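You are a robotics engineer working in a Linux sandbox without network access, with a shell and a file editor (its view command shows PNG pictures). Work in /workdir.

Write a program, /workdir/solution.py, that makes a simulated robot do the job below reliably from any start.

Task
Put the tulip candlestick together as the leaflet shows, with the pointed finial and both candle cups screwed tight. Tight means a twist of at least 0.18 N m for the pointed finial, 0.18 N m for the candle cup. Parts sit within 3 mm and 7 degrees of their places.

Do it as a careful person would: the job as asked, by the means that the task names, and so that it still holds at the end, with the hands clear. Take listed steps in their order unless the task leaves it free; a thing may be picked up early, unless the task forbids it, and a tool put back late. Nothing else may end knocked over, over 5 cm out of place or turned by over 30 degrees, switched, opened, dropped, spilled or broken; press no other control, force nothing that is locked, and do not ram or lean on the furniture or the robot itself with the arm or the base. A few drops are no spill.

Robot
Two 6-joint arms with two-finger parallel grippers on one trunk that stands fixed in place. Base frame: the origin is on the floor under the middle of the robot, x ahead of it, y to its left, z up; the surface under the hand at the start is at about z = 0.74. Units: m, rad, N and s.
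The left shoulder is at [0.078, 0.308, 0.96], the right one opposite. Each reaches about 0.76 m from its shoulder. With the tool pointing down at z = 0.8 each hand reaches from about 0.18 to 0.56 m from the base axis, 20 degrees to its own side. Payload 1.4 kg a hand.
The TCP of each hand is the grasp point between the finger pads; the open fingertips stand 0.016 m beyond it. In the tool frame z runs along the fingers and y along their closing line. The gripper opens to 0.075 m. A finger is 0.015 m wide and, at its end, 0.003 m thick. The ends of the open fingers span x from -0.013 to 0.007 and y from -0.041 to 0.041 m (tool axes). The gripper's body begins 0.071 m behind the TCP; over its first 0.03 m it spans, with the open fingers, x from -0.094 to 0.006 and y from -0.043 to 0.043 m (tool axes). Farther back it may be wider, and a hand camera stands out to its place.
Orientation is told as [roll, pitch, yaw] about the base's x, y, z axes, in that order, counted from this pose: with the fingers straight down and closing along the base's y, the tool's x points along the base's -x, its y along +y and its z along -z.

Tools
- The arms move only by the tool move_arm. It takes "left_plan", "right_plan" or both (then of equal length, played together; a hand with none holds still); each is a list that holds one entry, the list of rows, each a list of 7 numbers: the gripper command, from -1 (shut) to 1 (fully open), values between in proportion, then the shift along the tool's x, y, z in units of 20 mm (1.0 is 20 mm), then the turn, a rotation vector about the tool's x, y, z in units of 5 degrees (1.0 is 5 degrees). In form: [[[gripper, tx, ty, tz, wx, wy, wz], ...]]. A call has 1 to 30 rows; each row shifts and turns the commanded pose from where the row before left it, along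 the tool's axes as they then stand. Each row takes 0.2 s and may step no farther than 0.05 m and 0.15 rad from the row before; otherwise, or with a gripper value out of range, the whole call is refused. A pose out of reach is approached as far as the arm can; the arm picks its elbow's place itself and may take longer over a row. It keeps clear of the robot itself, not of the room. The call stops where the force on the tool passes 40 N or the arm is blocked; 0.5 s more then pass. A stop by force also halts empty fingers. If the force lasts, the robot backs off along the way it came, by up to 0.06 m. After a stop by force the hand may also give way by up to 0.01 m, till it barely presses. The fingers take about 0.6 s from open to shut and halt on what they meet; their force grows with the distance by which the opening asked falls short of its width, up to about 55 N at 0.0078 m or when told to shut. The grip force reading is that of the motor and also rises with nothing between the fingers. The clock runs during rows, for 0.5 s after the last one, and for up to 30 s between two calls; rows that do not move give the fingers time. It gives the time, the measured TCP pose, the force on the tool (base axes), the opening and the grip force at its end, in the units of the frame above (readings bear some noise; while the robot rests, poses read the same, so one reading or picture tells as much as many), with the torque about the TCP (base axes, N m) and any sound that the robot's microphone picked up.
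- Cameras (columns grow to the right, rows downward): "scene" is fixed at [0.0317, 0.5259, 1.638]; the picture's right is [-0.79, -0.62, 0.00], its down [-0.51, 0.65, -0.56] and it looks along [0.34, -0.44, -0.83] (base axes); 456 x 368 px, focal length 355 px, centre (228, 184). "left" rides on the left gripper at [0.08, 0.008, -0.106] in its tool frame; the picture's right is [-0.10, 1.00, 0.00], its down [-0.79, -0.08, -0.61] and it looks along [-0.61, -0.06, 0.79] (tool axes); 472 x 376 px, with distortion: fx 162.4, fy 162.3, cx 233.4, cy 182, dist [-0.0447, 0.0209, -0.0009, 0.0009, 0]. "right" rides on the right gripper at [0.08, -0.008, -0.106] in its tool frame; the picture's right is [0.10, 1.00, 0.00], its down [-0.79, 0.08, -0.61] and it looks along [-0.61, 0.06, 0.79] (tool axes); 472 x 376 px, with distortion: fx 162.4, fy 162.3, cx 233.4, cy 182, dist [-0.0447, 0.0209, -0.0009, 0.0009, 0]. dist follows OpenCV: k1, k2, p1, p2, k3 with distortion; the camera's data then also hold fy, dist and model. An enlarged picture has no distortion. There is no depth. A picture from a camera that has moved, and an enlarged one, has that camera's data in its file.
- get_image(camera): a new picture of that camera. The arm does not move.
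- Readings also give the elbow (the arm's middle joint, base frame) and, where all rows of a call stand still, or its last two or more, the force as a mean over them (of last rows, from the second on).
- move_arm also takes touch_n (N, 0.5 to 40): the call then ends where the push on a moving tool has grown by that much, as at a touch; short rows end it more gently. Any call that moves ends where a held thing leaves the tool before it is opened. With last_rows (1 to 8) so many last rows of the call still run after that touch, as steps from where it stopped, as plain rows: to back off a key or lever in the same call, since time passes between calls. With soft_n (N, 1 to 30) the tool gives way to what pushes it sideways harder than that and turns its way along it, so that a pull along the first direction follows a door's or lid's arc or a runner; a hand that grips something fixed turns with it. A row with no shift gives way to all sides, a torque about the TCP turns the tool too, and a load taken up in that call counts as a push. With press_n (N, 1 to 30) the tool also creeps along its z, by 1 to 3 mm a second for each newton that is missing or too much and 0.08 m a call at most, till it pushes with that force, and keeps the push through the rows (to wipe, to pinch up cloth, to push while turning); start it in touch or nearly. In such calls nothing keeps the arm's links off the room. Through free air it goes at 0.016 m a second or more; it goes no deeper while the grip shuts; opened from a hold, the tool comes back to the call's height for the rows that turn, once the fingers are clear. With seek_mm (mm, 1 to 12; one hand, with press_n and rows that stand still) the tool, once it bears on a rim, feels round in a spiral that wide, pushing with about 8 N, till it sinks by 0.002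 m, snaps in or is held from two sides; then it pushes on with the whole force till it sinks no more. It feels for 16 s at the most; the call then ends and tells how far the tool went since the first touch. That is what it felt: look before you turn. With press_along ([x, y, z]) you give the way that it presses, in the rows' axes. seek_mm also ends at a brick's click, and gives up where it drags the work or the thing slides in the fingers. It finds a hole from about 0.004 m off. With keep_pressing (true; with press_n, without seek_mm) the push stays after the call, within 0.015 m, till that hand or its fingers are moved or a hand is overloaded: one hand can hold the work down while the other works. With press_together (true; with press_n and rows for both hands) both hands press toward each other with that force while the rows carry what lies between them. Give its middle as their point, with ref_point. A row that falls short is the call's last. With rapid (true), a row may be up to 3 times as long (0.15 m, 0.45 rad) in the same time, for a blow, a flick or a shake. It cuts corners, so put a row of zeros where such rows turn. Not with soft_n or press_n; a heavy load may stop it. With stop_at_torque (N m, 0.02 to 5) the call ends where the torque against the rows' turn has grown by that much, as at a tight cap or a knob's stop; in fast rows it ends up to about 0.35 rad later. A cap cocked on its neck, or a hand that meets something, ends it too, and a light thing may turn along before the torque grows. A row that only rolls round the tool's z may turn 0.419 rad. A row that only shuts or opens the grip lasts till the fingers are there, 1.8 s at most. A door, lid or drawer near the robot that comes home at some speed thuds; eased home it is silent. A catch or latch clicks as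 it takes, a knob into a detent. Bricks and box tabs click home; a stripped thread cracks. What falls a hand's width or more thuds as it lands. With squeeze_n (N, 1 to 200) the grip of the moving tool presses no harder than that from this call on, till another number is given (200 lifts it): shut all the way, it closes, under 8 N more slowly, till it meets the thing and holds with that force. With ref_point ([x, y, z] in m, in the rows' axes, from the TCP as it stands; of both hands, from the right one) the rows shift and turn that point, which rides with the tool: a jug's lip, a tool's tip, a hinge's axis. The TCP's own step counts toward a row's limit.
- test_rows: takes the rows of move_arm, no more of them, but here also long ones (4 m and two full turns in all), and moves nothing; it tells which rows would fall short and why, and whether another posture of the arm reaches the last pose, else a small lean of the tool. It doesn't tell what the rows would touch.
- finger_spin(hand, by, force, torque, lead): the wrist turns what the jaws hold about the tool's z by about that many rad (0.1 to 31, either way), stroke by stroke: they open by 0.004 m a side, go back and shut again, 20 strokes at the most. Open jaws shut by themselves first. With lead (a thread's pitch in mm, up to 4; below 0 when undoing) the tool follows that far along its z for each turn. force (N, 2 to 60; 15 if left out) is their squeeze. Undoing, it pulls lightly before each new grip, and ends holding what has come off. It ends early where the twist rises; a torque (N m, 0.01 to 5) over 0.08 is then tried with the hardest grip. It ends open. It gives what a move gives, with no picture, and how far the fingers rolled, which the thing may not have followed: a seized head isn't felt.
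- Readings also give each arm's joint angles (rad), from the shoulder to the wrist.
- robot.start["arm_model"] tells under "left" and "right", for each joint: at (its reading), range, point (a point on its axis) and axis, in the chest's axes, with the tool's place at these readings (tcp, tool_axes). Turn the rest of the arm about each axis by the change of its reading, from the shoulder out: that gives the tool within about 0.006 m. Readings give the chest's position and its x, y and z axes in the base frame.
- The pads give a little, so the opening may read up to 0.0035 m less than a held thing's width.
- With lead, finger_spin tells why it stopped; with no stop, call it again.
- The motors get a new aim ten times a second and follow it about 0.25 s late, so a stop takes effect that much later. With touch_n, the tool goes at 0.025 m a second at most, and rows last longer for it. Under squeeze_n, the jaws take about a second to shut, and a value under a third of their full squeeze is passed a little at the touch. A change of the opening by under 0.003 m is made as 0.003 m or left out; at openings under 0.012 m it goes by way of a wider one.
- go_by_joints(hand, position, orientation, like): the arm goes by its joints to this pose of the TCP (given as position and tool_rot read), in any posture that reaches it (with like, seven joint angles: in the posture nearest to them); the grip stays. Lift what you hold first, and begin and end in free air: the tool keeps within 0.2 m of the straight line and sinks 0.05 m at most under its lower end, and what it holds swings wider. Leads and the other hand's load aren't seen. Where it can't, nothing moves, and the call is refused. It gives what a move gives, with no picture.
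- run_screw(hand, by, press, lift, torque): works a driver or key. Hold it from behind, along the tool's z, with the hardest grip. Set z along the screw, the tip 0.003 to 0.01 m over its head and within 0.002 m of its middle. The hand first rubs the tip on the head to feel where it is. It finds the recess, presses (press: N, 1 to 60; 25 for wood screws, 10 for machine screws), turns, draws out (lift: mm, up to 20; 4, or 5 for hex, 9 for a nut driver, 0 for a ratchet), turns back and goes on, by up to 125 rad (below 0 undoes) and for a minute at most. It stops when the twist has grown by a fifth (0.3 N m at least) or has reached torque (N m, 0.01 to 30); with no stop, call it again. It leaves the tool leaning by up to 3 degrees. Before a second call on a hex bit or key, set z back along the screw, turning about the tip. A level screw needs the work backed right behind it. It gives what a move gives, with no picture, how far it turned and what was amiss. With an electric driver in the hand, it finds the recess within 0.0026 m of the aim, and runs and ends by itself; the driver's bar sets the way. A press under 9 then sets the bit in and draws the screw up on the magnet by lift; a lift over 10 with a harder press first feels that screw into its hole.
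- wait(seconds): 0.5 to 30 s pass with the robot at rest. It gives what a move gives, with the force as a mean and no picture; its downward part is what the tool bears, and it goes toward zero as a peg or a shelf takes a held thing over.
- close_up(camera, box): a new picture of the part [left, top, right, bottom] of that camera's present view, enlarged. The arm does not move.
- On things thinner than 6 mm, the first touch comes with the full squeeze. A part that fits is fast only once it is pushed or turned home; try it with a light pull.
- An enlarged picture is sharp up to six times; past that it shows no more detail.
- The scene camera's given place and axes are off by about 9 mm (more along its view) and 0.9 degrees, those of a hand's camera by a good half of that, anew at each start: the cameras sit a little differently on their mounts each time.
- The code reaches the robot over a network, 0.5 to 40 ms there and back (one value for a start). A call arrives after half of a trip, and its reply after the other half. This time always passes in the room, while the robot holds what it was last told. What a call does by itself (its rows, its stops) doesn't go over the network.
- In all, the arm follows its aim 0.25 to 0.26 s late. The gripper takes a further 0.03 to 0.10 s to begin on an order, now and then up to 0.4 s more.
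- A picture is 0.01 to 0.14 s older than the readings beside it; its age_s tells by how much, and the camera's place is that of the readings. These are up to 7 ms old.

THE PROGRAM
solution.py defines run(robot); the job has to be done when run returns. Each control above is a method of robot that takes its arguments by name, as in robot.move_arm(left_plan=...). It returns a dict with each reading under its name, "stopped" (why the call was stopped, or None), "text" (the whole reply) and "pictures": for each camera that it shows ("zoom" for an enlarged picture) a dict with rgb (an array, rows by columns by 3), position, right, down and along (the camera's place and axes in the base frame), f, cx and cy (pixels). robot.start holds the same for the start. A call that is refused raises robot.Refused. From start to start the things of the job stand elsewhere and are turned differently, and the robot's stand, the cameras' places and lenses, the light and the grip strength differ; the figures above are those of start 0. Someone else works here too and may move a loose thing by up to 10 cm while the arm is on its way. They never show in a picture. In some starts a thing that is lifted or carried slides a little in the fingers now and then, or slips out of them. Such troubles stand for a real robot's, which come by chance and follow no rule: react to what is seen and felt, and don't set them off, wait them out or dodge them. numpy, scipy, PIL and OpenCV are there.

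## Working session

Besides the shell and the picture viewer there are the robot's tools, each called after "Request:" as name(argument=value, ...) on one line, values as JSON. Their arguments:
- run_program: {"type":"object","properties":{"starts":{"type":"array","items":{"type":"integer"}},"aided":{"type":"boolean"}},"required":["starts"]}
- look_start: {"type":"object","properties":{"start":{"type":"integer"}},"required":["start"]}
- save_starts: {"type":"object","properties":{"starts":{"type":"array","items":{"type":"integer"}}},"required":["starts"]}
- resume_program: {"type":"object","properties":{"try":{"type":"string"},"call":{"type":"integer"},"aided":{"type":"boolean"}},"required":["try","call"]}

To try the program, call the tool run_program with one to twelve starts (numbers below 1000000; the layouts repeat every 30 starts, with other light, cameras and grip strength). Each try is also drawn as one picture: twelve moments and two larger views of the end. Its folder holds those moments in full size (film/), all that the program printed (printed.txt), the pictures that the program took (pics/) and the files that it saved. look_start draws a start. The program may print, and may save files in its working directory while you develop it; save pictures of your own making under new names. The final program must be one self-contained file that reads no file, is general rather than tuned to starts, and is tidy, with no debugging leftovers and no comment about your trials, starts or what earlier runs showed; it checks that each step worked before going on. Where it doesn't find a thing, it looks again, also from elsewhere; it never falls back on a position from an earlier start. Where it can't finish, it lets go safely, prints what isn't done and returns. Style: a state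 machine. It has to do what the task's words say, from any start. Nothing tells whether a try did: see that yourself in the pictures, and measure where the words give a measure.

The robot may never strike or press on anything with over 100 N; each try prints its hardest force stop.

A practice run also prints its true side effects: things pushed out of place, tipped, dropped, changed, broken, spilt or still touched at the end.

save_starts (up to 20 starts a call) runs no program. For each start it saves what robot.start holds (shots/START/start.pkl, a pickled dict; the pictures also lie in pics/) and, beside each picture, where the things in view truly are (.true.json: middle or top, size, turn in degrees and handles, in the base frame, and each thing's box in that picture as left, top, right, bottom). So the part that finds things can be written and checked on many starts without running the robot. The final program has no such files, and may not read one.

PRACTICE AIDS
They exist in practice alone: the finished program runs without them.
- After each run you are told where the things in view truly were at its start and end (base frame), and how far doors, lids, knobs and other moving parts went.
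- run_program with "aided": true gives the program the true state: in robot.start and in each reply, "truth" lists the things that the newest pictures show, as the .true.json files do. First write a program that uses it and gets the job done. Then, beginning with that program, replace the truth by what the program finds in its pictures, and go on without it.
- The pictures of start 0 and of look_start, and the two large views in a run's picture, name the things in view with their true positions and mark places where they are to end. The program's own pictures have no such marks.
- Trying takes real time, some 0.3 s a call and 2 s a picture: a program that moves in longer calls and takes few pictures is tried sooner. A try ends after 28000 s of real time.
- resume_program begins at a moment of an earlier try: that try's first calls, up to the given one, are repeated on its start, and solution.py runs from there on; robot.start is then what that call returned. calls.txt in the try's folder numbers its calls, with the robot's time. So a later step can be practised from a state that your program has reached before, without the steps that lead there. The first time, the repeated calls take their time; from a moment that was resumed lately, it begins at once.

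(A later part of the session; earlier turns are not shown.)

```bash
cd /workdir && cat src/d_arm.py src/e_find.py
```

```text
# ---------------------------------------------------------------- the arms

class Chain:
    """The six joints of an arm as the robot believes them to be."""
    JOINTS = [0, 1, 3, 4, 5, 6]

    def __init__(self, start, side):
        model = start['arm_model'][side]
        chest = pose(start['chest position'], squared(start['chest axes']))
        self.rest, self.range, points, axes = [np.array(model[key])[self.JOINTS] for key in ('at', 'range', 'point', 'axis')]
        self.points, self.axes = apply(chest, points), unit(axes @ chest[:3, :3].T)
        self.tool = chest @ pose(model['tcp'], squared(model['tool_axes']))

    def walk(self, q):
        R, t, axes, points = np.eye(3), np.zeros(3), [], []
        for point, axis, angle in zip(self.points, self.axes, q - self.rest):
            axes.append(R @ axis)
            points.append(R @ point + t)
            R = R @ turn(axis * angle)
            t = points[-1] - R @ point
        return pose(t, R) @ self.tool, np.array(axes), np.array(points)

    def forward(self, q):
        return self.walk(q)[0]

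    def solve(self, T, q):
        """The joint angles near `q` that come closest to T, and by how much they miss it."""
        for _ in range(25):
            now, axes, points = self.walk(q)
            miss = np.concatenate([T[:3, 3] - now[:3, 3], turn_of(T[:3, :3] @ now[:3, :3].T)])
            if np.abs(miss).max() < 2e-5:
                break
            J = np.hstack([np.cross(axes, now[:3, 3] - points), axes]).T
            step = np.linalg.solve(J.T @ J + 1e-4 * np.eye(6), J.T @ miss)
            q = np.clip(q + step * min(1, 0.5 / np.abs(step).max()), *self.range.T)
        return q, np.abs(miss).max()


class Arm:
    """Moves one arm to true poses. `error` holds its joints' offsets and the shift of its base."""
    SHAKE = np.array([0.012, 0.02, -0.02, 0.02, 0.02, 0.02])
    PLAY = np.array([0.008, 0.014, 0.022, 0.02, 0.006, 0.014])
    TREMBLE = np.array([0.007, 0, 0, 0, 0.007, 0.012])
    MARGIN = np.array([[0.05, 0.05, 0.3, 0.04, 0.05, 0.05], [-0.05, -0.05, -0.04, -0.04, -0.05, -0.05]])
    adrift, came, grasped = False, np.zeros(6), 0.0

    def __init__(self, robot, side):
        self.robot, self.side = robot, side
        self.chain = Chain(robot.start, side)
        self.error, self.droop, self.balance = np.zeros(9), np.zeros(6), np.ones(3)
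        self.opening, self.load, self.q = WIDE_OPEN, None, self.chain.rest
        self.command = self.read(robot.start)
        self.goal = self.aim = self.q
        self.mount = self.given_mount = inv(self.command) @ self.camera_of(robot.start['pictures'][side])

    # -------- where the hand is

    def read(self, reply):
        self.gap, self.moment = reply[self.side + '_finger_gap'], reply[self.side + '_moment']
        self.pressing = np.linalg.norm(reply[self.side + '_wrist_force']) > 13
        roll, pitch, yaw = reply[self.side + '_tool_rot']
        reported = pose(reply[self.side + '_position'], hand_axes(yaw, -pitch) @ turn([-roll, 0, 0]))
        self.joints = list(reply[self.side + '_joint angles'])
        self.q = self.chain.solve(reported, np.array(self.joints)[Chain.JOINTS])[0]
        return reported

    def true(self, q, error=None):
        error = self.error if error is None else error
        return pose(error[6:]) @ self.chain.forward(q + error[:6])

    @property
    def T(self):
        return self.true(self.q)

    @property
    def shoulder(self):
        return self.chain.points[0] + self.error[6:]

    def bearing(self, point):
        return heading(point - self.shoulder)

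    def distance(self, point):
        return np.hypot(*(point - self.shoulder)[:2])

    def solve(self, T, near=None):
        """The joint readings that bring the hand to T, or None."""
        q, miss = self.chain.solve(pose(-self.error[6:]) @ T, self.chain.rest if near is None else near + self.error[:6])
        low, high = self.chain.range.T + self.MARGIN
        q = q - self.error[:6]
        return q if miss < 1e-4 and (q > low).all() and (q < high).all() and not self.cramped(q) else None

    def cramped(self, q):
        """Whether the elbow is folded, or the camera drawn in, so far that the arm may meet the robot's shoulders."""
        x, y, z = (self.chain.forward(q) @ self.given_mount)[:3, 3]
        return q[2] > 149 * DEG or np.linalg.norm([x - 0.05, max(0, abs(y) - 0.3), z - 0.93]) < 0.105

    def reaches(self, *poses):
        return all(self.solve(T) is not None for T in poses)

    def hand(self, gap=None):
        return fingers(self.gap if gap is None else gap) + PALM

    def holds(self):
        return self.load is not None and abs(self.gap - self.grasped) < 4 * MM

    def bulk(self, gap=None):
        """Points all over the hand and its load, in the tool frame."""
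        return (self.hand(gap) + CAMERA + (self.load.solids() if self.load else Shape())).skin()

    # -------- moving

    def play(self, aims, **options):
        """Sends the joints through the given aims, a row for each. Tells whether it got through them all."""
        aims, alarms = list(aims), 0
        while aims:
            rows, command = [], self.command
            for aim in aims[:30]:
                step = inv(command) @ self.chain.forward(aim)
                command = command @ step
                rows.append([2 * self.opening / WIDE_OPEN - 1, *step[:3, 3] / 0.02, *turn_of(step[:3, :3]) / (5 * DEG)])
            reply = self.robot.move_arm(**{self.side + '_plan': [np.array(rows).tolist()]}, **options)
            before, reported, stop = self.q, self.read(reply), reply['stopped']
            self.came = self.q - before
            short = re.search(r'row (\d+): (.*?); short by', reply['text'])  # such a row is the call's last
            self.adrift |= bool(short)
            if not stop and not short:
                self.command, self.aim, aims = self.chain.forward(aim), aim, aims[30:]
                continue
            self.command, self.aim, alarms = reported, self.q, alarms + 1
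            if stop:
                row = re.search(r'row (\d+)', stop)
                aims = aims[min(int(row[1]) if row else 1, len(rows)) - 1:]
                harmless = 'left the tool' in stop and (self.holds() or 'squeeze_n' in options)
            else:
                aims, harmless = aims[int(short[1]):], 'other arm' not in short[2]
            if not harmless or alarms > 4:
                self.goal = self.q
                if stop and 'stop_at_torque' in options:
                    return False
                self.droop = np.zeros(6)
                raise Setback(f'the {self.side} arm was stopped: {stop or short[2]}')
            aims = aims and self.between(self.q, aims[0]) + aims[1:]
        return True

    def anchor(self):
        """After a row that fell short, tells the robot outright which pose is meant, or else to stay where it is."""
        adrift, self.adrift = self.adrift, False
        for _ in range(2 * adrift):
            R = self.command[:3, :3] @ hand_axes(0).T
            angles = [np.arctan2(R[2, 1], R[2, 2]), -np.arcsin(R[2, 0]), np.arctan2(R[1, 0], R[0, 0])]
            try:
                self.read(self.robot.go_by_joints(hand=self.side, position=self.command[:3, 3].tolist(),
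                                                  orientation=angles, like=self.joints))
                return
            except self.robot.Refused:
                self.command, self.goal, self.aim = self.chain.forward(self.q), self.q, self.q

    def between(self, start, end, stride=35 * MM, swing=0.125):
        far, angle = apart(self.chain.forward(start), self.chain.forward(end))
        count = int(max(far / stride, angle / swing, np.abs(end - start).max() / 0.15)) + 1
        return list(np.linspace(start, end, count + 1)[1:])

    def follow(self, path, shake=(0, 0, 0, 0, 0, 0), fade=0):
        """Follows joint angles. Shaking the joints, less and less for `fade` more rows, frees them of friction."""
        path = np.array(path) + np.linspace(self.aim - self.goal, self.droop, len(path) + 1)[1:]
        left = np.arange(len(path) + fade)[::-1]
        aims = np.vstack([path, *path[-1:].repeat(fade, 0)]) + np.outer(np.minimum(1, left / max(fade, 1)) * (-1) ** left, shake)
        self.goal = path[-1] - self.droop
        self.play([aim for a, b in zip([self.aim, *aims], aims) for aim in self.between(a, b, 48 * MM, 0.146)])

    def trace(self, poses):
        path = [self.goal]
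        for T in poses:
            path.append(self.solve(T, path[-1]))
            if path[-1] is None:
                raise Setback(f'the {self.side} arm cannot reach that far')
        return path[1:]

    def glide(self, T, stride=15 * MM, **shaking):
        """Moves the hand in a straight line."""
        start = self.true(self.goal)
        far, angle = apart(start, T)
        count = int(max(far / stride, angle / 0.08)) + 1
        self.follow(self.trace([blend(start, T, (i + 1) / count) for i in range(count)]), **shaking)

    def glide_first(self, poses, stride=15 * MM):
        """Glides to the first of the poses that is within reach, if any is."""
        for T in poses:
            if self.solve(T, self.goal) is not None:
                return self.glide(T, stride)

    def sweep(self, poses, **options):
        """Goes through poses that lie up to 0.4 rad apart, a row for each."""
        path = self.trace(poses)
        self.goal = path[-1]
        return self.play([q + self.droop for q in path], rapid=True, **options)

    def nudge(self, T):
        """A short move from where the hand really is, allowing for the joints to lag as they do now."""
        lag = self.aim - self.q
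        onward = self.came * (self.trace([T])[0] - self.q) > 1e-5
        self.goal, self.droop = self.q, lag - ~onward * np.clip(lag - self.droop, -self.PLAY, self.PLAY) / 2
        self.glide(T, 10 * MM, shake=self.TREMBLE, fade=2)

    def settle(self, T, within):
        for _ in range(4):
            if apart(self.T, T)[0] > within and not self.pressing:
                self.nudge(T)

    def creep(self, T, way=-UP):
        """Closes in on T along `way` in ever shorter steps, keeping to the line. Tells whether it got there."""
        lefts = []
        while len(lefts) < 5 or lefts[-5] - lefts[-1] > 1.5 * MM:
            lefts.append((T - self.T)[:3, 3] @ way)
            if lefts[-1] < 1 * MM:
                return True
            if self.pressing and len(lefts) > 1 and lefts[-2] - lefts[-1] < 1 * MM:
                break
            self.nudge(pose(-way * max(0, lefts[-1] - np.clip(0.4 * lefts[-1], 3 * MM, 15 * MM))) @ T)
        return False

    def fingers_to(self, opening, squeeze=200):
        self.opening = min(opening, WIDE_OPEN)
        self.play([self.aim], squeeze_n=squeeze)

    def close_on(self, kind):
        if self.opening == 0:  # fingers that have just lost their hold may still be on their way
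            self.play([self.aim] * 9, squeeze_n=kind.squeeze)
        else:
            self.fingers_to(0, kind.squeeze)
        self.grasped = self.gap

    def let_go(self, back, spare=22 * MM):
        """Opens the fingers if they grip something and draws the hand back along them, as far as it can."""
        self.load = None
        if self.opening == 0 and self.gap > 4 * MM:
            self.fingers_to(self.gap + spare)
        self.goal, self.droop = self.q, np.zeros(6)
        self.glide_first([backed(self.T, back), lifted(backed(self.T, back / 2), back / 2), lifted(self.T, back / 2)])

    def raised(self, q, bulk, floor):
        """A posture near q with all of the hand above `floor`, drawn in towards the shoulder where it must be."""
        T = self.true(q)
        lift = max(0, floor - apply(T, bulk)[:, 2].min()) * UP
        options = (self.solve(pose(lift - back * towards(self.bearing(T[:3, 3]))) @ T, q) for back in np.arange(0, 0.25, 0.02))
        return next((option for option in options if option is not None), q)

    def travel(self, T, scenery):
        """Takes the hand to T by the lowest way that keeps clear of the scenery."""
        self.anchor()
        goal, bulk = self.solve(T), self.bulk()
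        if goal is None:
            raise Setback(f'the {self.side} arm cannot reach that far')
        ends = [self.true(self.goal), T]
        rooms = np.array([scenery.room(apply(end, bulk)) for end in ends])
        short = np.hypot(*(ends[0] - T)[:2, 3]) < 0.06
        ways = []
        for floor in [0] * int(short) + [0.865, 0.9, 0.94, 0.98, 1.01]:
            corners = [self.goal, self.raised(self.goal, bulk, floor), self.raised(goal, bulk, floor), goal]
            path = [q for a, b in zip(corners, corners[1:]) for q in self.between(a, b, (22 if self.load else 35) * MM)]
            spare = min(scenery.room(apply(via, bulk)) - min(25 * MM, *rooms + [0.25 * apart(via, end)[0] for end in ends])
                        for via in map(self.true, path))
            ways.append((spare, path))
            if spare > -2 * MM:
                break
        spare, path = max(ways, key=lambda way: way[0])
        if spare < -15 * MM:
            raise Setback(f'the {self.side} arm has no free way')
        self.droop = self.droop * short
        self.follow(path)
        self.anchor()
        self.come_to_rest()

    def come_to_rest(self):
        """A soft arm may sway for a while after a long move."""
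        for _ in range(4):
            before = self.T
            self.read(self.robot.wait(seconds=0.5))
            if apart(before, self.T)[0] < 1 * MM:
                return

    # -------- looking

    @staticmethod
    def camera_of(data):
        return pose(data['position'], squared([data['right'], data['down'], data['along']]))

    def view_with(self, data, *wider):
        self.q = self.chain.solve(self.camera_of(data) @ inv(self.given_mount), self.q)[0]
        return View(self.T @ self.mount, [*wider, Picture(data, self.balance)], self.hand().placed(inv(self.mount)))

    def look(self, points=None):
        """A view with the whole picture and, if points are given, an enlarged one of them."""
        view = self.view_with(self.robot.get_image(camera=self.side)['pictures'][self.side])
        return view if points is None else self.enlarge(view, points)

    def enlarge(self, view, points):
        whole = view.pictures[0]
        uv = whole.distorted(view.pixels(whole, points).clip(0, whole.size))
        half = whole.size / 2 * np.clip(((np.ptp(uv, axis=0) + 8) / whole.size).max(), 1 / 6, 1)
        middle = np.clip((uv.min(0) + uv.max(0)) / 2, half, whole.size - half)
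        box = np.concatenate([middle - half, middle + half]).clip(0).tolist()
        return self.view_with(self.robot.close_up(camera=self.side, box=box)['pictures']['zoom'], *view.pictures)

    def tune_camera(self):
        """Sets the white balance by the cloth and the camera's true mount by the fingers. Tells whether it saw them."""
        picture = self.look().pictures[0]
        cloth = picture.rgb[picture.mask('green') > 0]
        if len(cloth) > 1000:
            self.balance = self.balance * CLOTH / np.median(cloth, axis=0)
        shape, T = fingers(self.gap), self.T
        view = self.look(apply(T, [(x, y, z) for x, z in ((0.01, 0.03), (-0.03, -0.02)) for y in (-0.06, 0.06)]))
        view.gripper = Shape()
        starts = [pose(shift * MM * view.T[:3, 2]) @ T for shift in range(-24, 25, 4)]
        seen = best_fit(shape, starts, (4, 4, 0.35, 0.35), view, 20 * MM)
        if seen.support > 0.38:
            self.mount = inv(seen.T) @ view.T
        return seen.support > 0.38

    def aimed(self, point, yaw, slope, distance, offset=18 * DEG):
        """The hand's pose for seeing `point` along `yaw`, `slope` down from level, `offset` beside the fingers' line."""
        axes = hand_axes(yaw, np.pi / 2 - slope - offset)
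        eye = point - distance * (np.cos(slope) * towards(yaw) - np.sin(slope) * UP)
        return pose(eye - axes @ self.mount[:3, 3], axes)


class Scenery:
    """What a hand has to keep clear of: the given points, the table and the robot's trunk."""

    def __init__(self, *clouds):
        self.tree = cKDTree(np.vstack([np.zeros((1, 3)), *clouds]))

    def gap(self, points):
        """How far the points are from everything but the table."""
        trunk = np.maximum(points[:, 0] - 0.115, points[:, 2] - 0.93).min()
        return min(self.tree.query(points, distance_upper_bound=0.08)[0].min(), 0.08, trunk)

    def room(self, points):
        return min(self.gap(points), points[:, 2].min() - TABLE)
# ---------------------------------------------------------------- finding things

GRID = np.stack(np.meshgrid(np.arange(0.14, 0.7, 0.005), np.arange(-0.62, 0.62, 0.005), [0], indexing='ij'), -1)[:, :, 0]
SPOTS = GRID.reshape(-1, 3)
BENCH = np.array([0.355, 0, 0])


def spots_near(point, reach):
    return SPOTS[np.hypot(*(SPOTS - point).T[:2]) < reach]


def stances(kind, fallen=False):
    """The poses in which a part can rest on the origin."""
    poses = []
    for tilt in (0, *kind.rests * fallen):
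        symmetric = tilt % 180 == 0
        yaws = [0] if kind.round and symmetric else range(0, 180 if symmetric else 360, 15 if kind.round else 10)
        poses += [kind.resting(turn(yaw * DEG * UP) @ turn([tilt * DEG, 0, 0]), np.zeros(3)) for yaw in yaws]
    return poses


def likely_poses(view, kind, spots, most, known=Shape(), fallen=False):
    """Poses on the table at which the kind's colour fills its shape, the best first."""
    picture, options = view.pictures[0], stances(kind, fallen)
    size = int(5 * min(kind.radius, kind.height) * picture.f / 0.35)
    unknown = cv2.dilate(view.cover(picture, known + view.gripper.placed(view.T)), np.ones((5, 5))) == 0
    contrast = picture.mask(kind.colour) * unknown * cv2.blur(0.8 * picture.mask('green') + picture.mask('tray'), (size, size))
    spots = spots + TRAY * UP
    uv = view.pixels(picture, spots + kind.middle / 2)
    spots = spots[picture.inside(uv) & (picture.sample(cv2.dilate(contrast, np.ones((15, 15))), uv[None])[0] > 0.05)]
    if not len(spots):
        return []
    scores, found = [], []
    for stance in options:
        core = apply(stance, kind.core)
        if kind.colour == 'white':  # wax looks white only where the light falls on it from above
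            core = core[core[:, 2] > core[:, 2].max() - 8 * MM]
        scores.append(picture.sample(contrast, view.pixels(picture, spots[:, None] + core)).mean(1))
    best, which = np.max(scores, axis=0), np.argmax(scores, axis=0)
    while len(found) < most and best.max() > 0.08:
        i = best.argmax()
        found.append(pose(spots[i]) @ options[which[i]])
        best[np.linalg.norm(spots - spots[i], axis=1) < np.clip(kind.radius, 25 * MM, 45 * MM)] = 0
    return found


def ground(view, kind, point):
    """The spot under `point`, on the cloth or on a tray."""
    picture = view.pictures[0]
    ring = [*point[:2], TRAY] + (kind.radius + 8 * MM) * np.array([towards(a) for a in np.arange(24) * 15 * DEG])
    greener = picture.sample(picture.mask('green') - picture.mask('tray'), view.pixels(picture, ring)[None])
    return np.array([*point[:2], TABLE if kind is FOOT or greener.mean() > 0 else TRAY])


def examine(view, kind, T, reach, screens, any_stance=False):
    """Fits a part that rests near the pose T. Its `score` tells how well edges and colour agree."""
    middle, fallen = apply(T, kind.middle), tilt_of(T) > 4 * DEG
    spot = ground(view, kind, middle)
    if any_stance:
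        starts, spread = [pose(spot) @ stance for stance in stances(kind, True)], (6, 2.5, 5, 8)
    elif fallen or T[2, 3] > TRAY + 15 * MM:
        starts, spread = [T], (4, 2, 3, 4)
    else:
        yaws = [0] if kind.round else [-6, -2, 2, 6]
        starts, spread = [upright(spot, heading(T[:3, 0]) + yaw * DEG) for yaw in yaws], (6, 1.5, 0.7, 1e-3 if kind.round else 5)
    body = best_fit(kind.shape, starts, spread, view, reach, screens, level=True)
    if not any_stance:
        unmoved = fit([Body(kind.shape, T, *spread)], [view], screens, FINE)
        body = unmoved if unmoved.support > body.support + 0.05 else body
    match, shown = view.colour_match(body.solids(), kind.colour)
    body.score = (body.support + 0.25 * min(match, 0.6) - 0.1) * (shown > 0.3)
    return body


def bare_spots(view):
    """Spots on the cloth or on a tray with nothing near them."""
    picture, found = view.pictures[0], []
    free = view.cover(picture, view.gripper.placed(view.T)) == 0
    for colour, height in (('green', TABLE), ('tray', TRAY)):
        mask = cv2.blur(picture.mask(colour) * free, (5, 5))
        bare = picture.sample(mask, view.pixels(picture, GRID + height * UP)) > 0.5
        found.append(GRID[cv2.distanceTransform(np.pad(bare, 1).astype(np.uint8), cv2.DIST_L2, 5)[1:-1, 1:-1] > 9] + height * UP)
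    return np.vstack(found)


def rim_spots(view):
    """Points on top of the trays' rims."""
    picture = view.pictures[0]
    free = view.cover(picture, view.gripper.placed(view.T)) == 0
    uv = view.pixels(picture, GRID + (TRAY + RIM / 2) * UP)
    cloth, tray = [cv2.morphologyEx(picture.sample(picture.mask(colour) * free, uv), cv2.MORPH_OPEN, np.ones((5, 5))) > 0.5
                   for colour in ('green', 'tray')]
    near = np.linalg.norm((GRID - view.T[:3, 3])[..., :2], axis=2) < 0.35
    return GRID[near & tray & (cv2.dilate(cloth.astype(np.uint8), np.ones((5, 5))) > 0)] + (TRAY + RIM) * UP


def work_spot(view, foot):
    """The place for the foot: on bare cloth, as near as may be to where both hands work well."""
    picture = view.pictures[0]
    bare = np.maximum(picture.mask('green'), cv2.dilate(view.cover(picture, STEM.placed(foot)), np.ones((9, 9))))
    spots = spots_near(BENCH, 0.09) + TABLE * UP
    disc = np.array([r * towards(a) for r in (0.03, 0.06, 0.074, 0.082) for a in np.arange(36) * 10 * DEG])
    taken = 1 - picture.sample(cv2.blur(bare, (3, 3)), view.pixels(picture, spots[:, None] + disc)).mean(1)
    return spots[(np.hypot(*((spots - BENCH) * [1, 0.5, 0]).T[:2]) + 0.5 * taken).argmin()]


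class Sighting(NamedTuple):
    """The foot as one arm's camera saw it."""
    arm: Arm
    q: np.ndarray   # the arm's joint readings
    T: np.ndarray   # the foot's pose in the camera
    place: int      # the same for all sightings between which the foot was not moved
    view: View

    def camera(self, error=None):
        return self.arm.true(self.q, error) @ self.arm.mount


def calibrate(arms, sightings):
    """The arms' errors and the foot's places with which all sightings of it agree best, and each sighting's misfit."""
    spread = np.array([3 * DEG] * 6 + [20 * MM] * 3)
    marks = np.array([[0, 0, 0], [0, 0, FOOT.height]])
    guesses = {seen.place: (seen.camera() @ seen.T)[:2, 3] for seen in sightings}

    def unpack(x):
        errors = {arm: x[9 * i:9 * i + 9] * spread for i, arm in enumerate(arms)}
        shifts = 0.02 * x[18:].reshape(-1, 2)
        return errors, {place: np.append(guesses[place] + shift, TABLE) for place, shift in zip(guesses, shifts)}

    def misfits(x):
        errors, places = unpack(x)
        rows = []
        for seen in sightings:
            points = apply(seen.T, marks)
            miss = apply(inv(seen.camera(errors[seen.arm])), places[seen.place] + marks) - points
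            rows.append((miss - 0.5 * unit(points) * (miss * unit(points)).sum(1, keepdims=True)).ravel() / (0.7 * MM))
        return np.array(rows)

    def residuals(x):
        rows = misfits(x)
        return np.concatenate([(rows / (1 + (rows ** 2).mean(1, keepdims=True) / 4) ** 0.25).ravel(), x[:18]])

    x = least_squares(residuals, np.zeros(18 + 2 * len(guesses)), method='lm').x
    return *unpack(x), np.sqrt((misfits(x) ** 2).mean(1))


def key_yaw(sightings):
    """The direction of the key on the stem."""
    yaws, scores = np.arange(36) * 5 * DEG, 0
    for seen in sightings:
        view = View(seen.camera(), seen.view.pictures, seen.view.gripper)
        T = view.T @ seen.T
        keys = [Body(KEY, T @ upright([0, 0, 0], yaw - heading(T[:3, 0])), 0.2, 0.2) for yaw in yaws]
        scores += np.array([fit([key], [view], STEM.placed(T), [(3, 9)]).support for key in keys]) / len(sightings)
    off = wrap(yaws - yaws[scores.argmax()], np.pi)
    return (yaws[scores.argmax()] + np.average(off, weights=np.exp(40 * scores) * (np.abs(off) < 12 * DEG))) % np.pi
```

```bash
cd /workdir && cat src/f_shop.py
```

```text
# ---------------------------------------------------------------- what is where, and how to handle it

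SWINGS = np.array([0, 20, -20, 40, -40, 65, -65, 90, -90, 115, -115]) * DEG


class Workshop:
    """Knows the foot, what is built on it, the loose parts and the steps that are left."""

    def __init__(self, robot):
        self.robot = robot
        self.arms = [Arm(robot, side) for side in ('left', 'right')]
        self.worker = self.arms[0]
        self.foot = self.origin = None
        self.bare = self.rims = np.zeros((0, 3))
        self.loose, self.built, self.steps = [], [], list(STEPS)
        self.setbacks, self.bad_grasps = 0, []   # in the present step; a new attempt differs from the ones before

    @property
    def step(self):
        return self.steps[0]

    @property
    def watcher(self):
        return self.other(self.worker)

    def other(self, arm):
        return self.arms[arm is self.arms[0]]

    def by_distance(self, T):
        return sorted(self.arms, key=lambda arm: arm.distance(T[:3, 3]))

    def missing(self, kind):
        return sum(step.kind is kind for step in self.steps) - sum(thing.kind is kind for thing in self.loose)

    def stick(self, *without):
        """The shape of what is built, in the foot's frame."""
        return sum((step.solids() for step in self.built if step not in without), STEM + KEY)

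    def solids(self, *without):
        things = [thing.solids() for thing in self.loose if thing not in without]
        return sum(things, Shape() if self.foot is None or FOOT in without else self.stick(*without).placed(self.foot))

    def scenery(self, arm, *without):
        other, solids = self.other(arm), self.solids(*without)
        return Scenery(apply(other.T, other.bulk()), self.rims, *[solids.skin()] if solids else [])

    # -------- places to look from

    def park(self, arm):
        T = pose(arm.shoulder * [1, 1, 0] + [0.25, 0, 1.0], hand_axes(0, 20 * DEG))
        if apart(arm.T, T)[0] > 0.03:
            arm.travel(T, self.scenery(arm))

    def overlook(self, arm, yaw, reach, pitch):
        """Takes the hand high over the table. Tells whether there is room for it there."""
        T = pose(arm.shoulder * [1, 1, 0] + reach * towards(yaw) + UP, hand_axes(yaw, pitch * DEG))
        scenery = self.scenery(arm)
        if not arm.reaches(T) or scenery.room(apply(T, arm.bulk())) < 35 * MM:
            return False
        arm.travel(T, scenery)
        return True

    def peer(self, arm, point, swing, slope):
        """Takes the arm to where it sees `point` from about these angles (degrees). Tells whether there is room there."""
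        scenery, bulk = self.scenery(arm), arm.bulk()
        for distance, share, more in itertools.product((0.3, 0.34, 0.38), (1, 0.6), (0, -8, 8)):
            T = arm.aimed(point, arm.bearing(point) + share * swing * DEG, (slope + more) * DEG, distance)
            if T[2, 3] > 0.89 and arm.reaches(T) and scenery.room(apply(T, bulk)) > 45 * MM:
                arm.travel(T, scenery)
                return True
        return False

    def watch(self, arm, point, busy=(), nearest=0.25):
        """Takes the arm to where its camera sees `point` from the side, well away from the other hand's `busy` points."""
        scenery, work, bulk = self.scenery(arm), Scenery(*busy).tree, arm.bulk()
        swings = *np.roll((0, 15, -15, 30, -30), -self.setbacks), 45, -45
        enough, most, best = (60 + 10 * min(self.setbacks, 3)) * MM, 30 * MM, None
        for distance, slope, swing in itertools.product(nearest + 0.03 * np.arange(6), (22, 30, 38, 48), swings):
            T = arm.aimed(point, arm.bearing(point) + swing * DEG, slope * DEG, distance)
            space = work.query(apply(T, bulk), distance_upper_bound=enough)[0].min()
            if space > most and scenery.room(apply(T, bulk)) > 30 * MM and arm.reaches(T):
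                most, best = space, T
            if most > enough:
                break
        if best is None:
            raise Setback(f'the {arm.side} hand has no place to watch from')
        arm.travel(best, scenery)

    # -------- seeing the foot and the loose parts

    def sight_foot(self, arm, guess=None):
        """The foot as an arm that may be badly calibrated sees it: a view and the foot's pose, or None."""
        view, column = arm.look(), sum((step.solids() for step in self.built if step.kind.round and not step.x), STEM)
        spots = SPOTS[np.abs(SPOTS[:, 1]) < 0.25] if guess is None else spots_near(guess, 0.16)
        for T in likely_poses(view, FOOT, spots, 3):
            ray = T[:3, 3] - view.T[:3, 3]
            close = arm.enlarge(view, FOOT.box(T, 15 * MM))
            body = best_fit(column, [pose(share * ray) @ T for share in np.arange(-0.15, 0.16, 0.05)], (15, 15, 4), close, 30 * MM)
            if fit([body], [close], passes=FINE).support > 0.25:
                close = arm.enlarge(close, apply(body.T, [[0, 0, 0.06], [0, 0, 0.135]]))
                if fit([body], [close], passes=FINE).support > (0.33 if self.built else 0.4):
                    return close, body.T
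        return None

    def forget_moved(self, arm, view, things):
        """Forgets those of the things that the view shows to have left their places. Tells whether there were any."""
        count = len(self.loose)
        for thing in list(things):
            kind, screens = thing.kind, self.solids(thing)
            match, shown = view.colour_match(thing.solids(), kind.colour)
            if shown > 0.9 and match < 0.2 and screens.hides(apply(thing.T, kind.core), view.T[:3, 3]).mean() < 0.3:
                if examine(arm.enlarge(view, kind.box(thing.T, 15 * MM)), kind, thing.T, 15 * MM, screens).score < 0.27:
                    self.loose.remove(thing)
        return len(self.loose) < count

    def survey(self, arm, kinds, fallen=False):
        """Looks at the table for parts of the given kinds that are not accounted for."""
        view = arm.look()
        self.bare = thinned(np.vstack([bare_spots(view), self.bare]), 5 * MM)
        self.rims = thinned(np.vstack([rim_spots(view), self.rims]), 5 * MM)
        self.forget_moved(arm, view, [thing for thing in self.loose if arm.distance(thing.middle) < 0.55])
        known, found, closes = self.solids(), [], []
        for kind in filter(self.missing, kinds):
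            for T in likely_poses(view, kind, spots_near(arm.shoulder, 0.66), self.missing(kind) + 2, known, fallen):
                middle = apply(T, kind.middle)
                close = next((c for at, size, c in closes if np.linalg.norm(at - middle) + kind.size < size + 8 * MM), None)
                if close is None:
                    close = arm.enlarge(view, kind.box(T, 20 * MM))
                    closes.append((middle, kind.size, close))
                found.append((examine(close, kind, T, (18 if fallen else 12) * MM, known, fallen), kind))
        for body, kind in sorted(found, key=lambda pair: -pair[0].score):
            shared = (Scenery(self.solids().skin()).tree.query(body.solids().skin())[0] < 5 * MM).mean()
            if body.score > 0.42 and self.missing(kind) and shared < 0.12:
                self.loose.append(Thing(kind, body.T))

    def refine(self, arm, thing, reach):
        """Measures a resting thing again from close by. Returns the view."""
        kind = thing.kind
        view = arm.look(kind.box(thing.T, reach))
        body = examine(view, kind, thing.T, reach, self.solids(thing, kind))
        if body.score < 0.36:
            self.loose = [other for other in self.loose if other is not thing]
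            raise Setback(f'the {kind.name} is not where it was')
        thing.T = body.T
        return view

    # -------- taking and putting down

    def approaches(self, arm, thing, aside):
        """The hand's yaws and pitches (in degrees) for taking the thing as it rests, the handiest first."""
        kind, ahead, tilt = thing.kind, arm.bearing(thing.middle), tilt_of(thing.T) / DEG
        if not kind.round:
            along = ahead + wrap(heading(thing.T[:3, 0]) - ahead, np.pi)
            return itertools.product((along, along + np.pi), kind.pitches if tilt < 45 else (0, 12, 24, -12))
        if tilt < 15 or tilt > 165:
            return itertools.product(ahead + aside + SWINGS[:9], kind.pitches if tilt < 15 else (44, 36, -34))
        down = heading(-thing.T[:3, 2])
        pitches = sorted((46, 41, 35, 28, 15, 0, -15, -30), key=lambda pitch: abs(tilt - pitch))
        return [way for pitch in pitches for way in ((down + np.pi, -pitch), (down, pitch))]

    def grasp_for(self, arm, thing, cost, aside=0.0):
        """The best pose from which the arm can take the thing, and its risk plus the `cost` of what follows."""
        kind = thing.kind
        point, width = kind.grip(thing.T)
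        point = apply(thing.T, point) + (0, 1.5, -1.5)[self.setbacks % 3] * MM * UP
        scenery, bulk = self.scenery(arm, thing, kind), (arm.hand(kind.opening(thing.T)) + CAMERA).skin()
        corners = thing.solids().corners()
        floor, best = corners[:, 2].min() + 2 * MM, (np.inf, None)
        for yaw, pitch in self.approaches(arm, thing, aside):
            T = backed(pose(point, hand_axes(yaw, pitch * DEG)), kind.grip_depth * MM)
            rise = max(0, floor - apply(T, bulk)[:, 2].min())
            T = lifted(T, rise)
            way = [T, backed(T, kind.standoff / 2), backed(T, kind.standoff)]
            risk = 0.7 * max(0, 7 - min(scenery.gap(apply(via, bulk)) for via in way) / MM)
            risk += 3 * in_fingers(apply(inv(T), corners), width + 5 * MM)
            risk += sum(2 for bad in self.bad_grasps if np.less(apart(bad, T), (20 * MM, 14 * DEG)).all())
            way += [lifted(T, 0.04), pose(0.012 * towards(arm.bearing(point))) @ T]
            if rise < 5 * MM and risk < best[0] and arm.reaches(*way):
                best = min(best, (risk + cost(arm, T), T), key=lambda option: option[0])
            if best[0] == 0:
                break
        return best

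    def take(self, arm, thing, cost, aside=0.0):
        """Closes the hand on a resting thing. Returns the hand's pose."""
        kind = thing.kind

        def planned():
            T = self.grasp_for(arm, thing, cost, aside)[1]
            if T is None:
                raise Setback(f'the {kind.name} is out of reach')
            return T

        point, width = kind.grip(thing.T)
        arm.opening = kind.opening(thing.T)
        first = planned()
        arm.travel(backed(first, kind.standoff), self.scenery(arm))
        view = self.refine(arm, thing, 22 * MM)
        neighbours = [other for other in self.loose if other is not thing and apart(other.T, thing.T)[0] < 0.16]
        if self.forget_moved(arm, view, neighbours):
            raise Setback(f'a part next to the {kind.name} has been moved')
        grasp = planned()
        if apart(grasp, first)[1] > 15 * DEG:
            arm.travel(backed(grasp, kind.standoff), self.scenery(arm))
        self.bad_grasps.append(grasp)
        arm.glide(backed(grasp, 25 * MM))
        for back in (9 * MM, 0):
            arm.creep(backed(grasp, back), grasp[:3, 2])
            before = apply(thing.T, point)
            self.refine(arm, thing, 8 * MM)
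            grasp = pose(apply(thing.T, point) - before) @ grasp
        arm.settle(grasp, 2 * MM)
        if arm.pressing and apart(arm.T, grasp)[0] > 4 * MM:
            raise Setback(f'something keeps the hand from the {kind.name}')
        arm.close_on(kind)
        if abs(arm.gap - width) > 5 * MM:
            raise Setback(f'the fingers did not close on the {kind.name}')
        self.bad_grasps.pop()
        self.origin, held = thing.T, inv(arm.T) @ thing.T
        arm.load = Thing(kind, pose(-apply(held, point) * [0, 1, 0]) @ held)
        return grasp

    def lift_clear(self, arm):
        """Lifts the load straight up, off the table or off the candlestick."""
        aside, up, _ = self.offset(arm.T @ arm.load.T)
        height = max(40, (self.step.kind.clear + 20 - up) * (aside < 30)) * MM
        arm.glide_first([lifted(arm.true(arm.goal), share * height) for share in (1, 0.7, 0.4)], 10 * MM)

    def free_spots(self, arm, scenery):
        """Bare spots within the arm's reach, the roomiest and handiest first."""
        spots = thinned(self.bare[np.hypot(*(self.bare - arm.shoulder).T[:2]) < 0.48], 0.015)
        rooms = scenery.tree.query(spots + 15 * MM * UP)[0]
        merits = [min(room, 0.1) - abs(arm.distance(spot) - 0.33) / 3 - 0.03 * abs(arm.bearing(spot))
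                  for spot, room in zip(spots, rooms)]
        return thinned(spots[[i for i in np.argsort(merits)[::-1] if rooms[i] > 40 * MM]], 0.04)[:30]

    def rest_for(self, arm, held):
        """The hand's pose for putting a held part down as nearly upright as may be, and the part's tilt; or None."""
        kind, scenery = held.kind, self.scenery(arm)
        bulk, bare = (arm.hand(kind.width * MM + 12 * MM) + CAMERA).skin(), cKDTree(self.bare[:, :2])
        spots, lean, hull = self.free_spots(arm, scenery), 180 - tilt_of(held.T) / DEG, kind.shape.skin()[::3]

        def clear(T, back):
            return scenery.gap(apply(T, bulk)) > 10 * MM and arm.reaches(T, lifted(T, 0.035), backed(T, back))

        for tilt in (0, kind.rights / 2, kind.rights, *kind.rests, lean):
            for spot, swing in itertools.product(spots, SWINGS):
                axes = hand_axes(arm.bearing(spot) + swing)
                axes = turn(unit(np.cross(axes @ held.T[:3, 2], UP)) * (lean - tilt) * DEG) @ axes
                rest = kind.resting(axes @ held.T[:3, :3], spot)
                T, points = rest @ inv(held.T), apply(rest, hull)
                if apply(T, bulk)[:, 2].min() < spot[2] - 1 * MM:
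                    break
                if bare.query(points[:, :2])[0].max() < 40 * MM and scenery.gap(points) > 20 * MM and clear(T, 0.04):
                    again = pose(apply(rest, kind.middle), hand_axes(heading(-rest[:3, 2]), 41 * DEG))
                    if tilt <= kind.rights or tilt == lean or clear(again, kind.standoff + 0.01):
                        return T, tilt
        return None

    # -------- a part and its seat

    def spin_for(self, arm, held):
        """How to turn a part, held in the pose `held`, about its axis so that the arm can seat it in plain view; or None."""
        kind, seat = self.step.kind, self.foot @ self.step.seat
        if -held[2, 2] < np.cos(48 * DEG):
            return None
        ahead = wrap(arm.bearing(seat[:3, 3]) + np.pi / 2 - heading((seat @ inv(held))[:3, 1]))
        spins = ahead + SWINGS if kind.round else [np.round(ahead / np.pi) * np.pi]
        scenery, bulk = Scenery(self.solids().skin()), (arm.hand(kind.width * MM + 15 * MM) + CAMERA).skin()
        best, most, watched_from = None, 0, -towards(self.other(arm).bearing(seat[:3, 3]))
        for spin in spins:
            way = [self.foot @ self.step.over(height) @ upright([0, 0, 0], spin) @ inv(held) for height in (-3, kind.clear + 25)]
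            room = min(15 * MM, *[scenery.room(apply(T, bulk[bulk[:, 2] < -20 * MM])) for T in way])
            if room > most + 3 * MM and -way[0][:3, 2] @ watched_from < 0.35 and arm.reaches(*way):
                best, most = spin, room
        return best

    def find_in_hand(self, arm, view):
        """The load as the hand's own camera sees it, allowing for it to have slid or swivelled between the fingers."""
        hand, T = arm.T, arm.T @ arm.load.T
        starts = [moved(T, np.append(np.zeros(3), angle * DEG * hand[:3, 1]), hand[:3, 3]) for angle in range(-32, 33, 8)]
        return best_fit(arm.load.kind.shape, starts, (3, 3, 3, 2), view, 16 * MM, arm.hand().placed(hand))

    def measure(self, T, spread, held=False):
        """Fits the step's part, expected at T, and the candlestick to what both hands see."""
        arm, kind, seat = self.worker, self.step.kind, self.step.seat
        spread = *spread, 1e-3 if kind.round else 3
        part, stick = Body(kind.shape, T, *spread), Body(self.stick(), self.foot, 3, 1.5, 0.3, 1.5)
        points = np.vstack([kind.box(T, 8 * MM), apply(self.foot @ seat, [0, 0, max(kind.entry - 35, -14) * MM])])
        views = [arm.look(points), self.watcher.look(points).loosen(2.5, 2.5, 0.4, 0.4)]
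        hand = arm.hand().placed(arm.T)
        if not held:
            fit([stick], views, hand + part.solids())
            part.T = stick.T @ inv(self.foot) @ T
        fit([part, stick], views, hand, COARSE if held else FINE)
        if held:
            slid = self.find_in_hand(arm, views[0]).loosen(*spread)
            if np.abs(kind.box(slid.T) - kind.box(part.T)).max() > 3 * MM:
                if fit([slid], views, hand + stick.solids()).support > part.support + 0.03:
                    part = fit([slid, stick], views, hand, FINE)
        if stick.support < 0.3:
            raise Setback('the candlestick is not where it was')
        level = upright([0, 0, 0], heading(stick.T[:3, 0]))
        self.foot = pose((stick.T @ seat)[:3, 3] - (level @ seat)[:3, 3]) @ level
        return part

    def located(self, T, spread, held=False):
        """The pose of the step's part, which has to be near T."""
        part = self.measure(T, spread, held)
        if part.support < 0.3:
            raise Setback(f'the {self.step.kind.name} is not where it was')
        return part.T

    def offset(self, T):
        """How a pose of the step's part lies to its seat: sideways and up in mm, and its lean."""
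        local = inv(self.foot @ self.step.seat) @ T
        return np.hypot(*local[:2, 3]) / MM, local[2, 3] / MM, tilt_of(local)

    def seated(self, T):
        aside, up, lean = self.offset(T)
        square = self.step.kind.round or abs(wrap(heading(T[:3, 0]) - heading(self.foot[:3, 0]), np.pi)) < 10 * DEG
        return aside < 2.5 and up < self.step.kind.thread + 2 and lean < 6 * DEG and square

    def measure_load(self):
        arm = self.worker
        T = self.located(arm.T @ arm.load.T, (2.5, 2.5, 2), held=True)
        arm.load.T = inv(arm.T) @ T
        return self.offset(T)

    def height_over_seat(self, guess):
        return self.offset(self.located(self.foot @ self.step.over(guess), (0.7, 1.5, 1)))[1]

    def find_over_seat(self):
        """The pose of the step's part if it sits in its seat or is caught over it, else None."""
        step, kind = self.step, self.step.kind
        view = self.worker.look(np.vstack([kind.box(self.foot @ step.over(height), 12 * MM) for height in (0, kind.clear)]))
        starts = [self.foot @ step.over(height) @ upright([0, 0, 0], yaw * DEG)
                  for height in np.linspace(0, kind.clear, 4) for yaw in range(0, 1 if kind.round else 180, 6)]
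        part = best_fit(kind.shape, starts, (3, 4, 5, 4), view, 8 * MM, self.solids())
        part = self.measure(part.T, (3, 3, 4))
        aside, up, _ = self.offset(part.T)
        return part.T if part.support > 0.35 and up > -2.5 and aside < 20 else None
```

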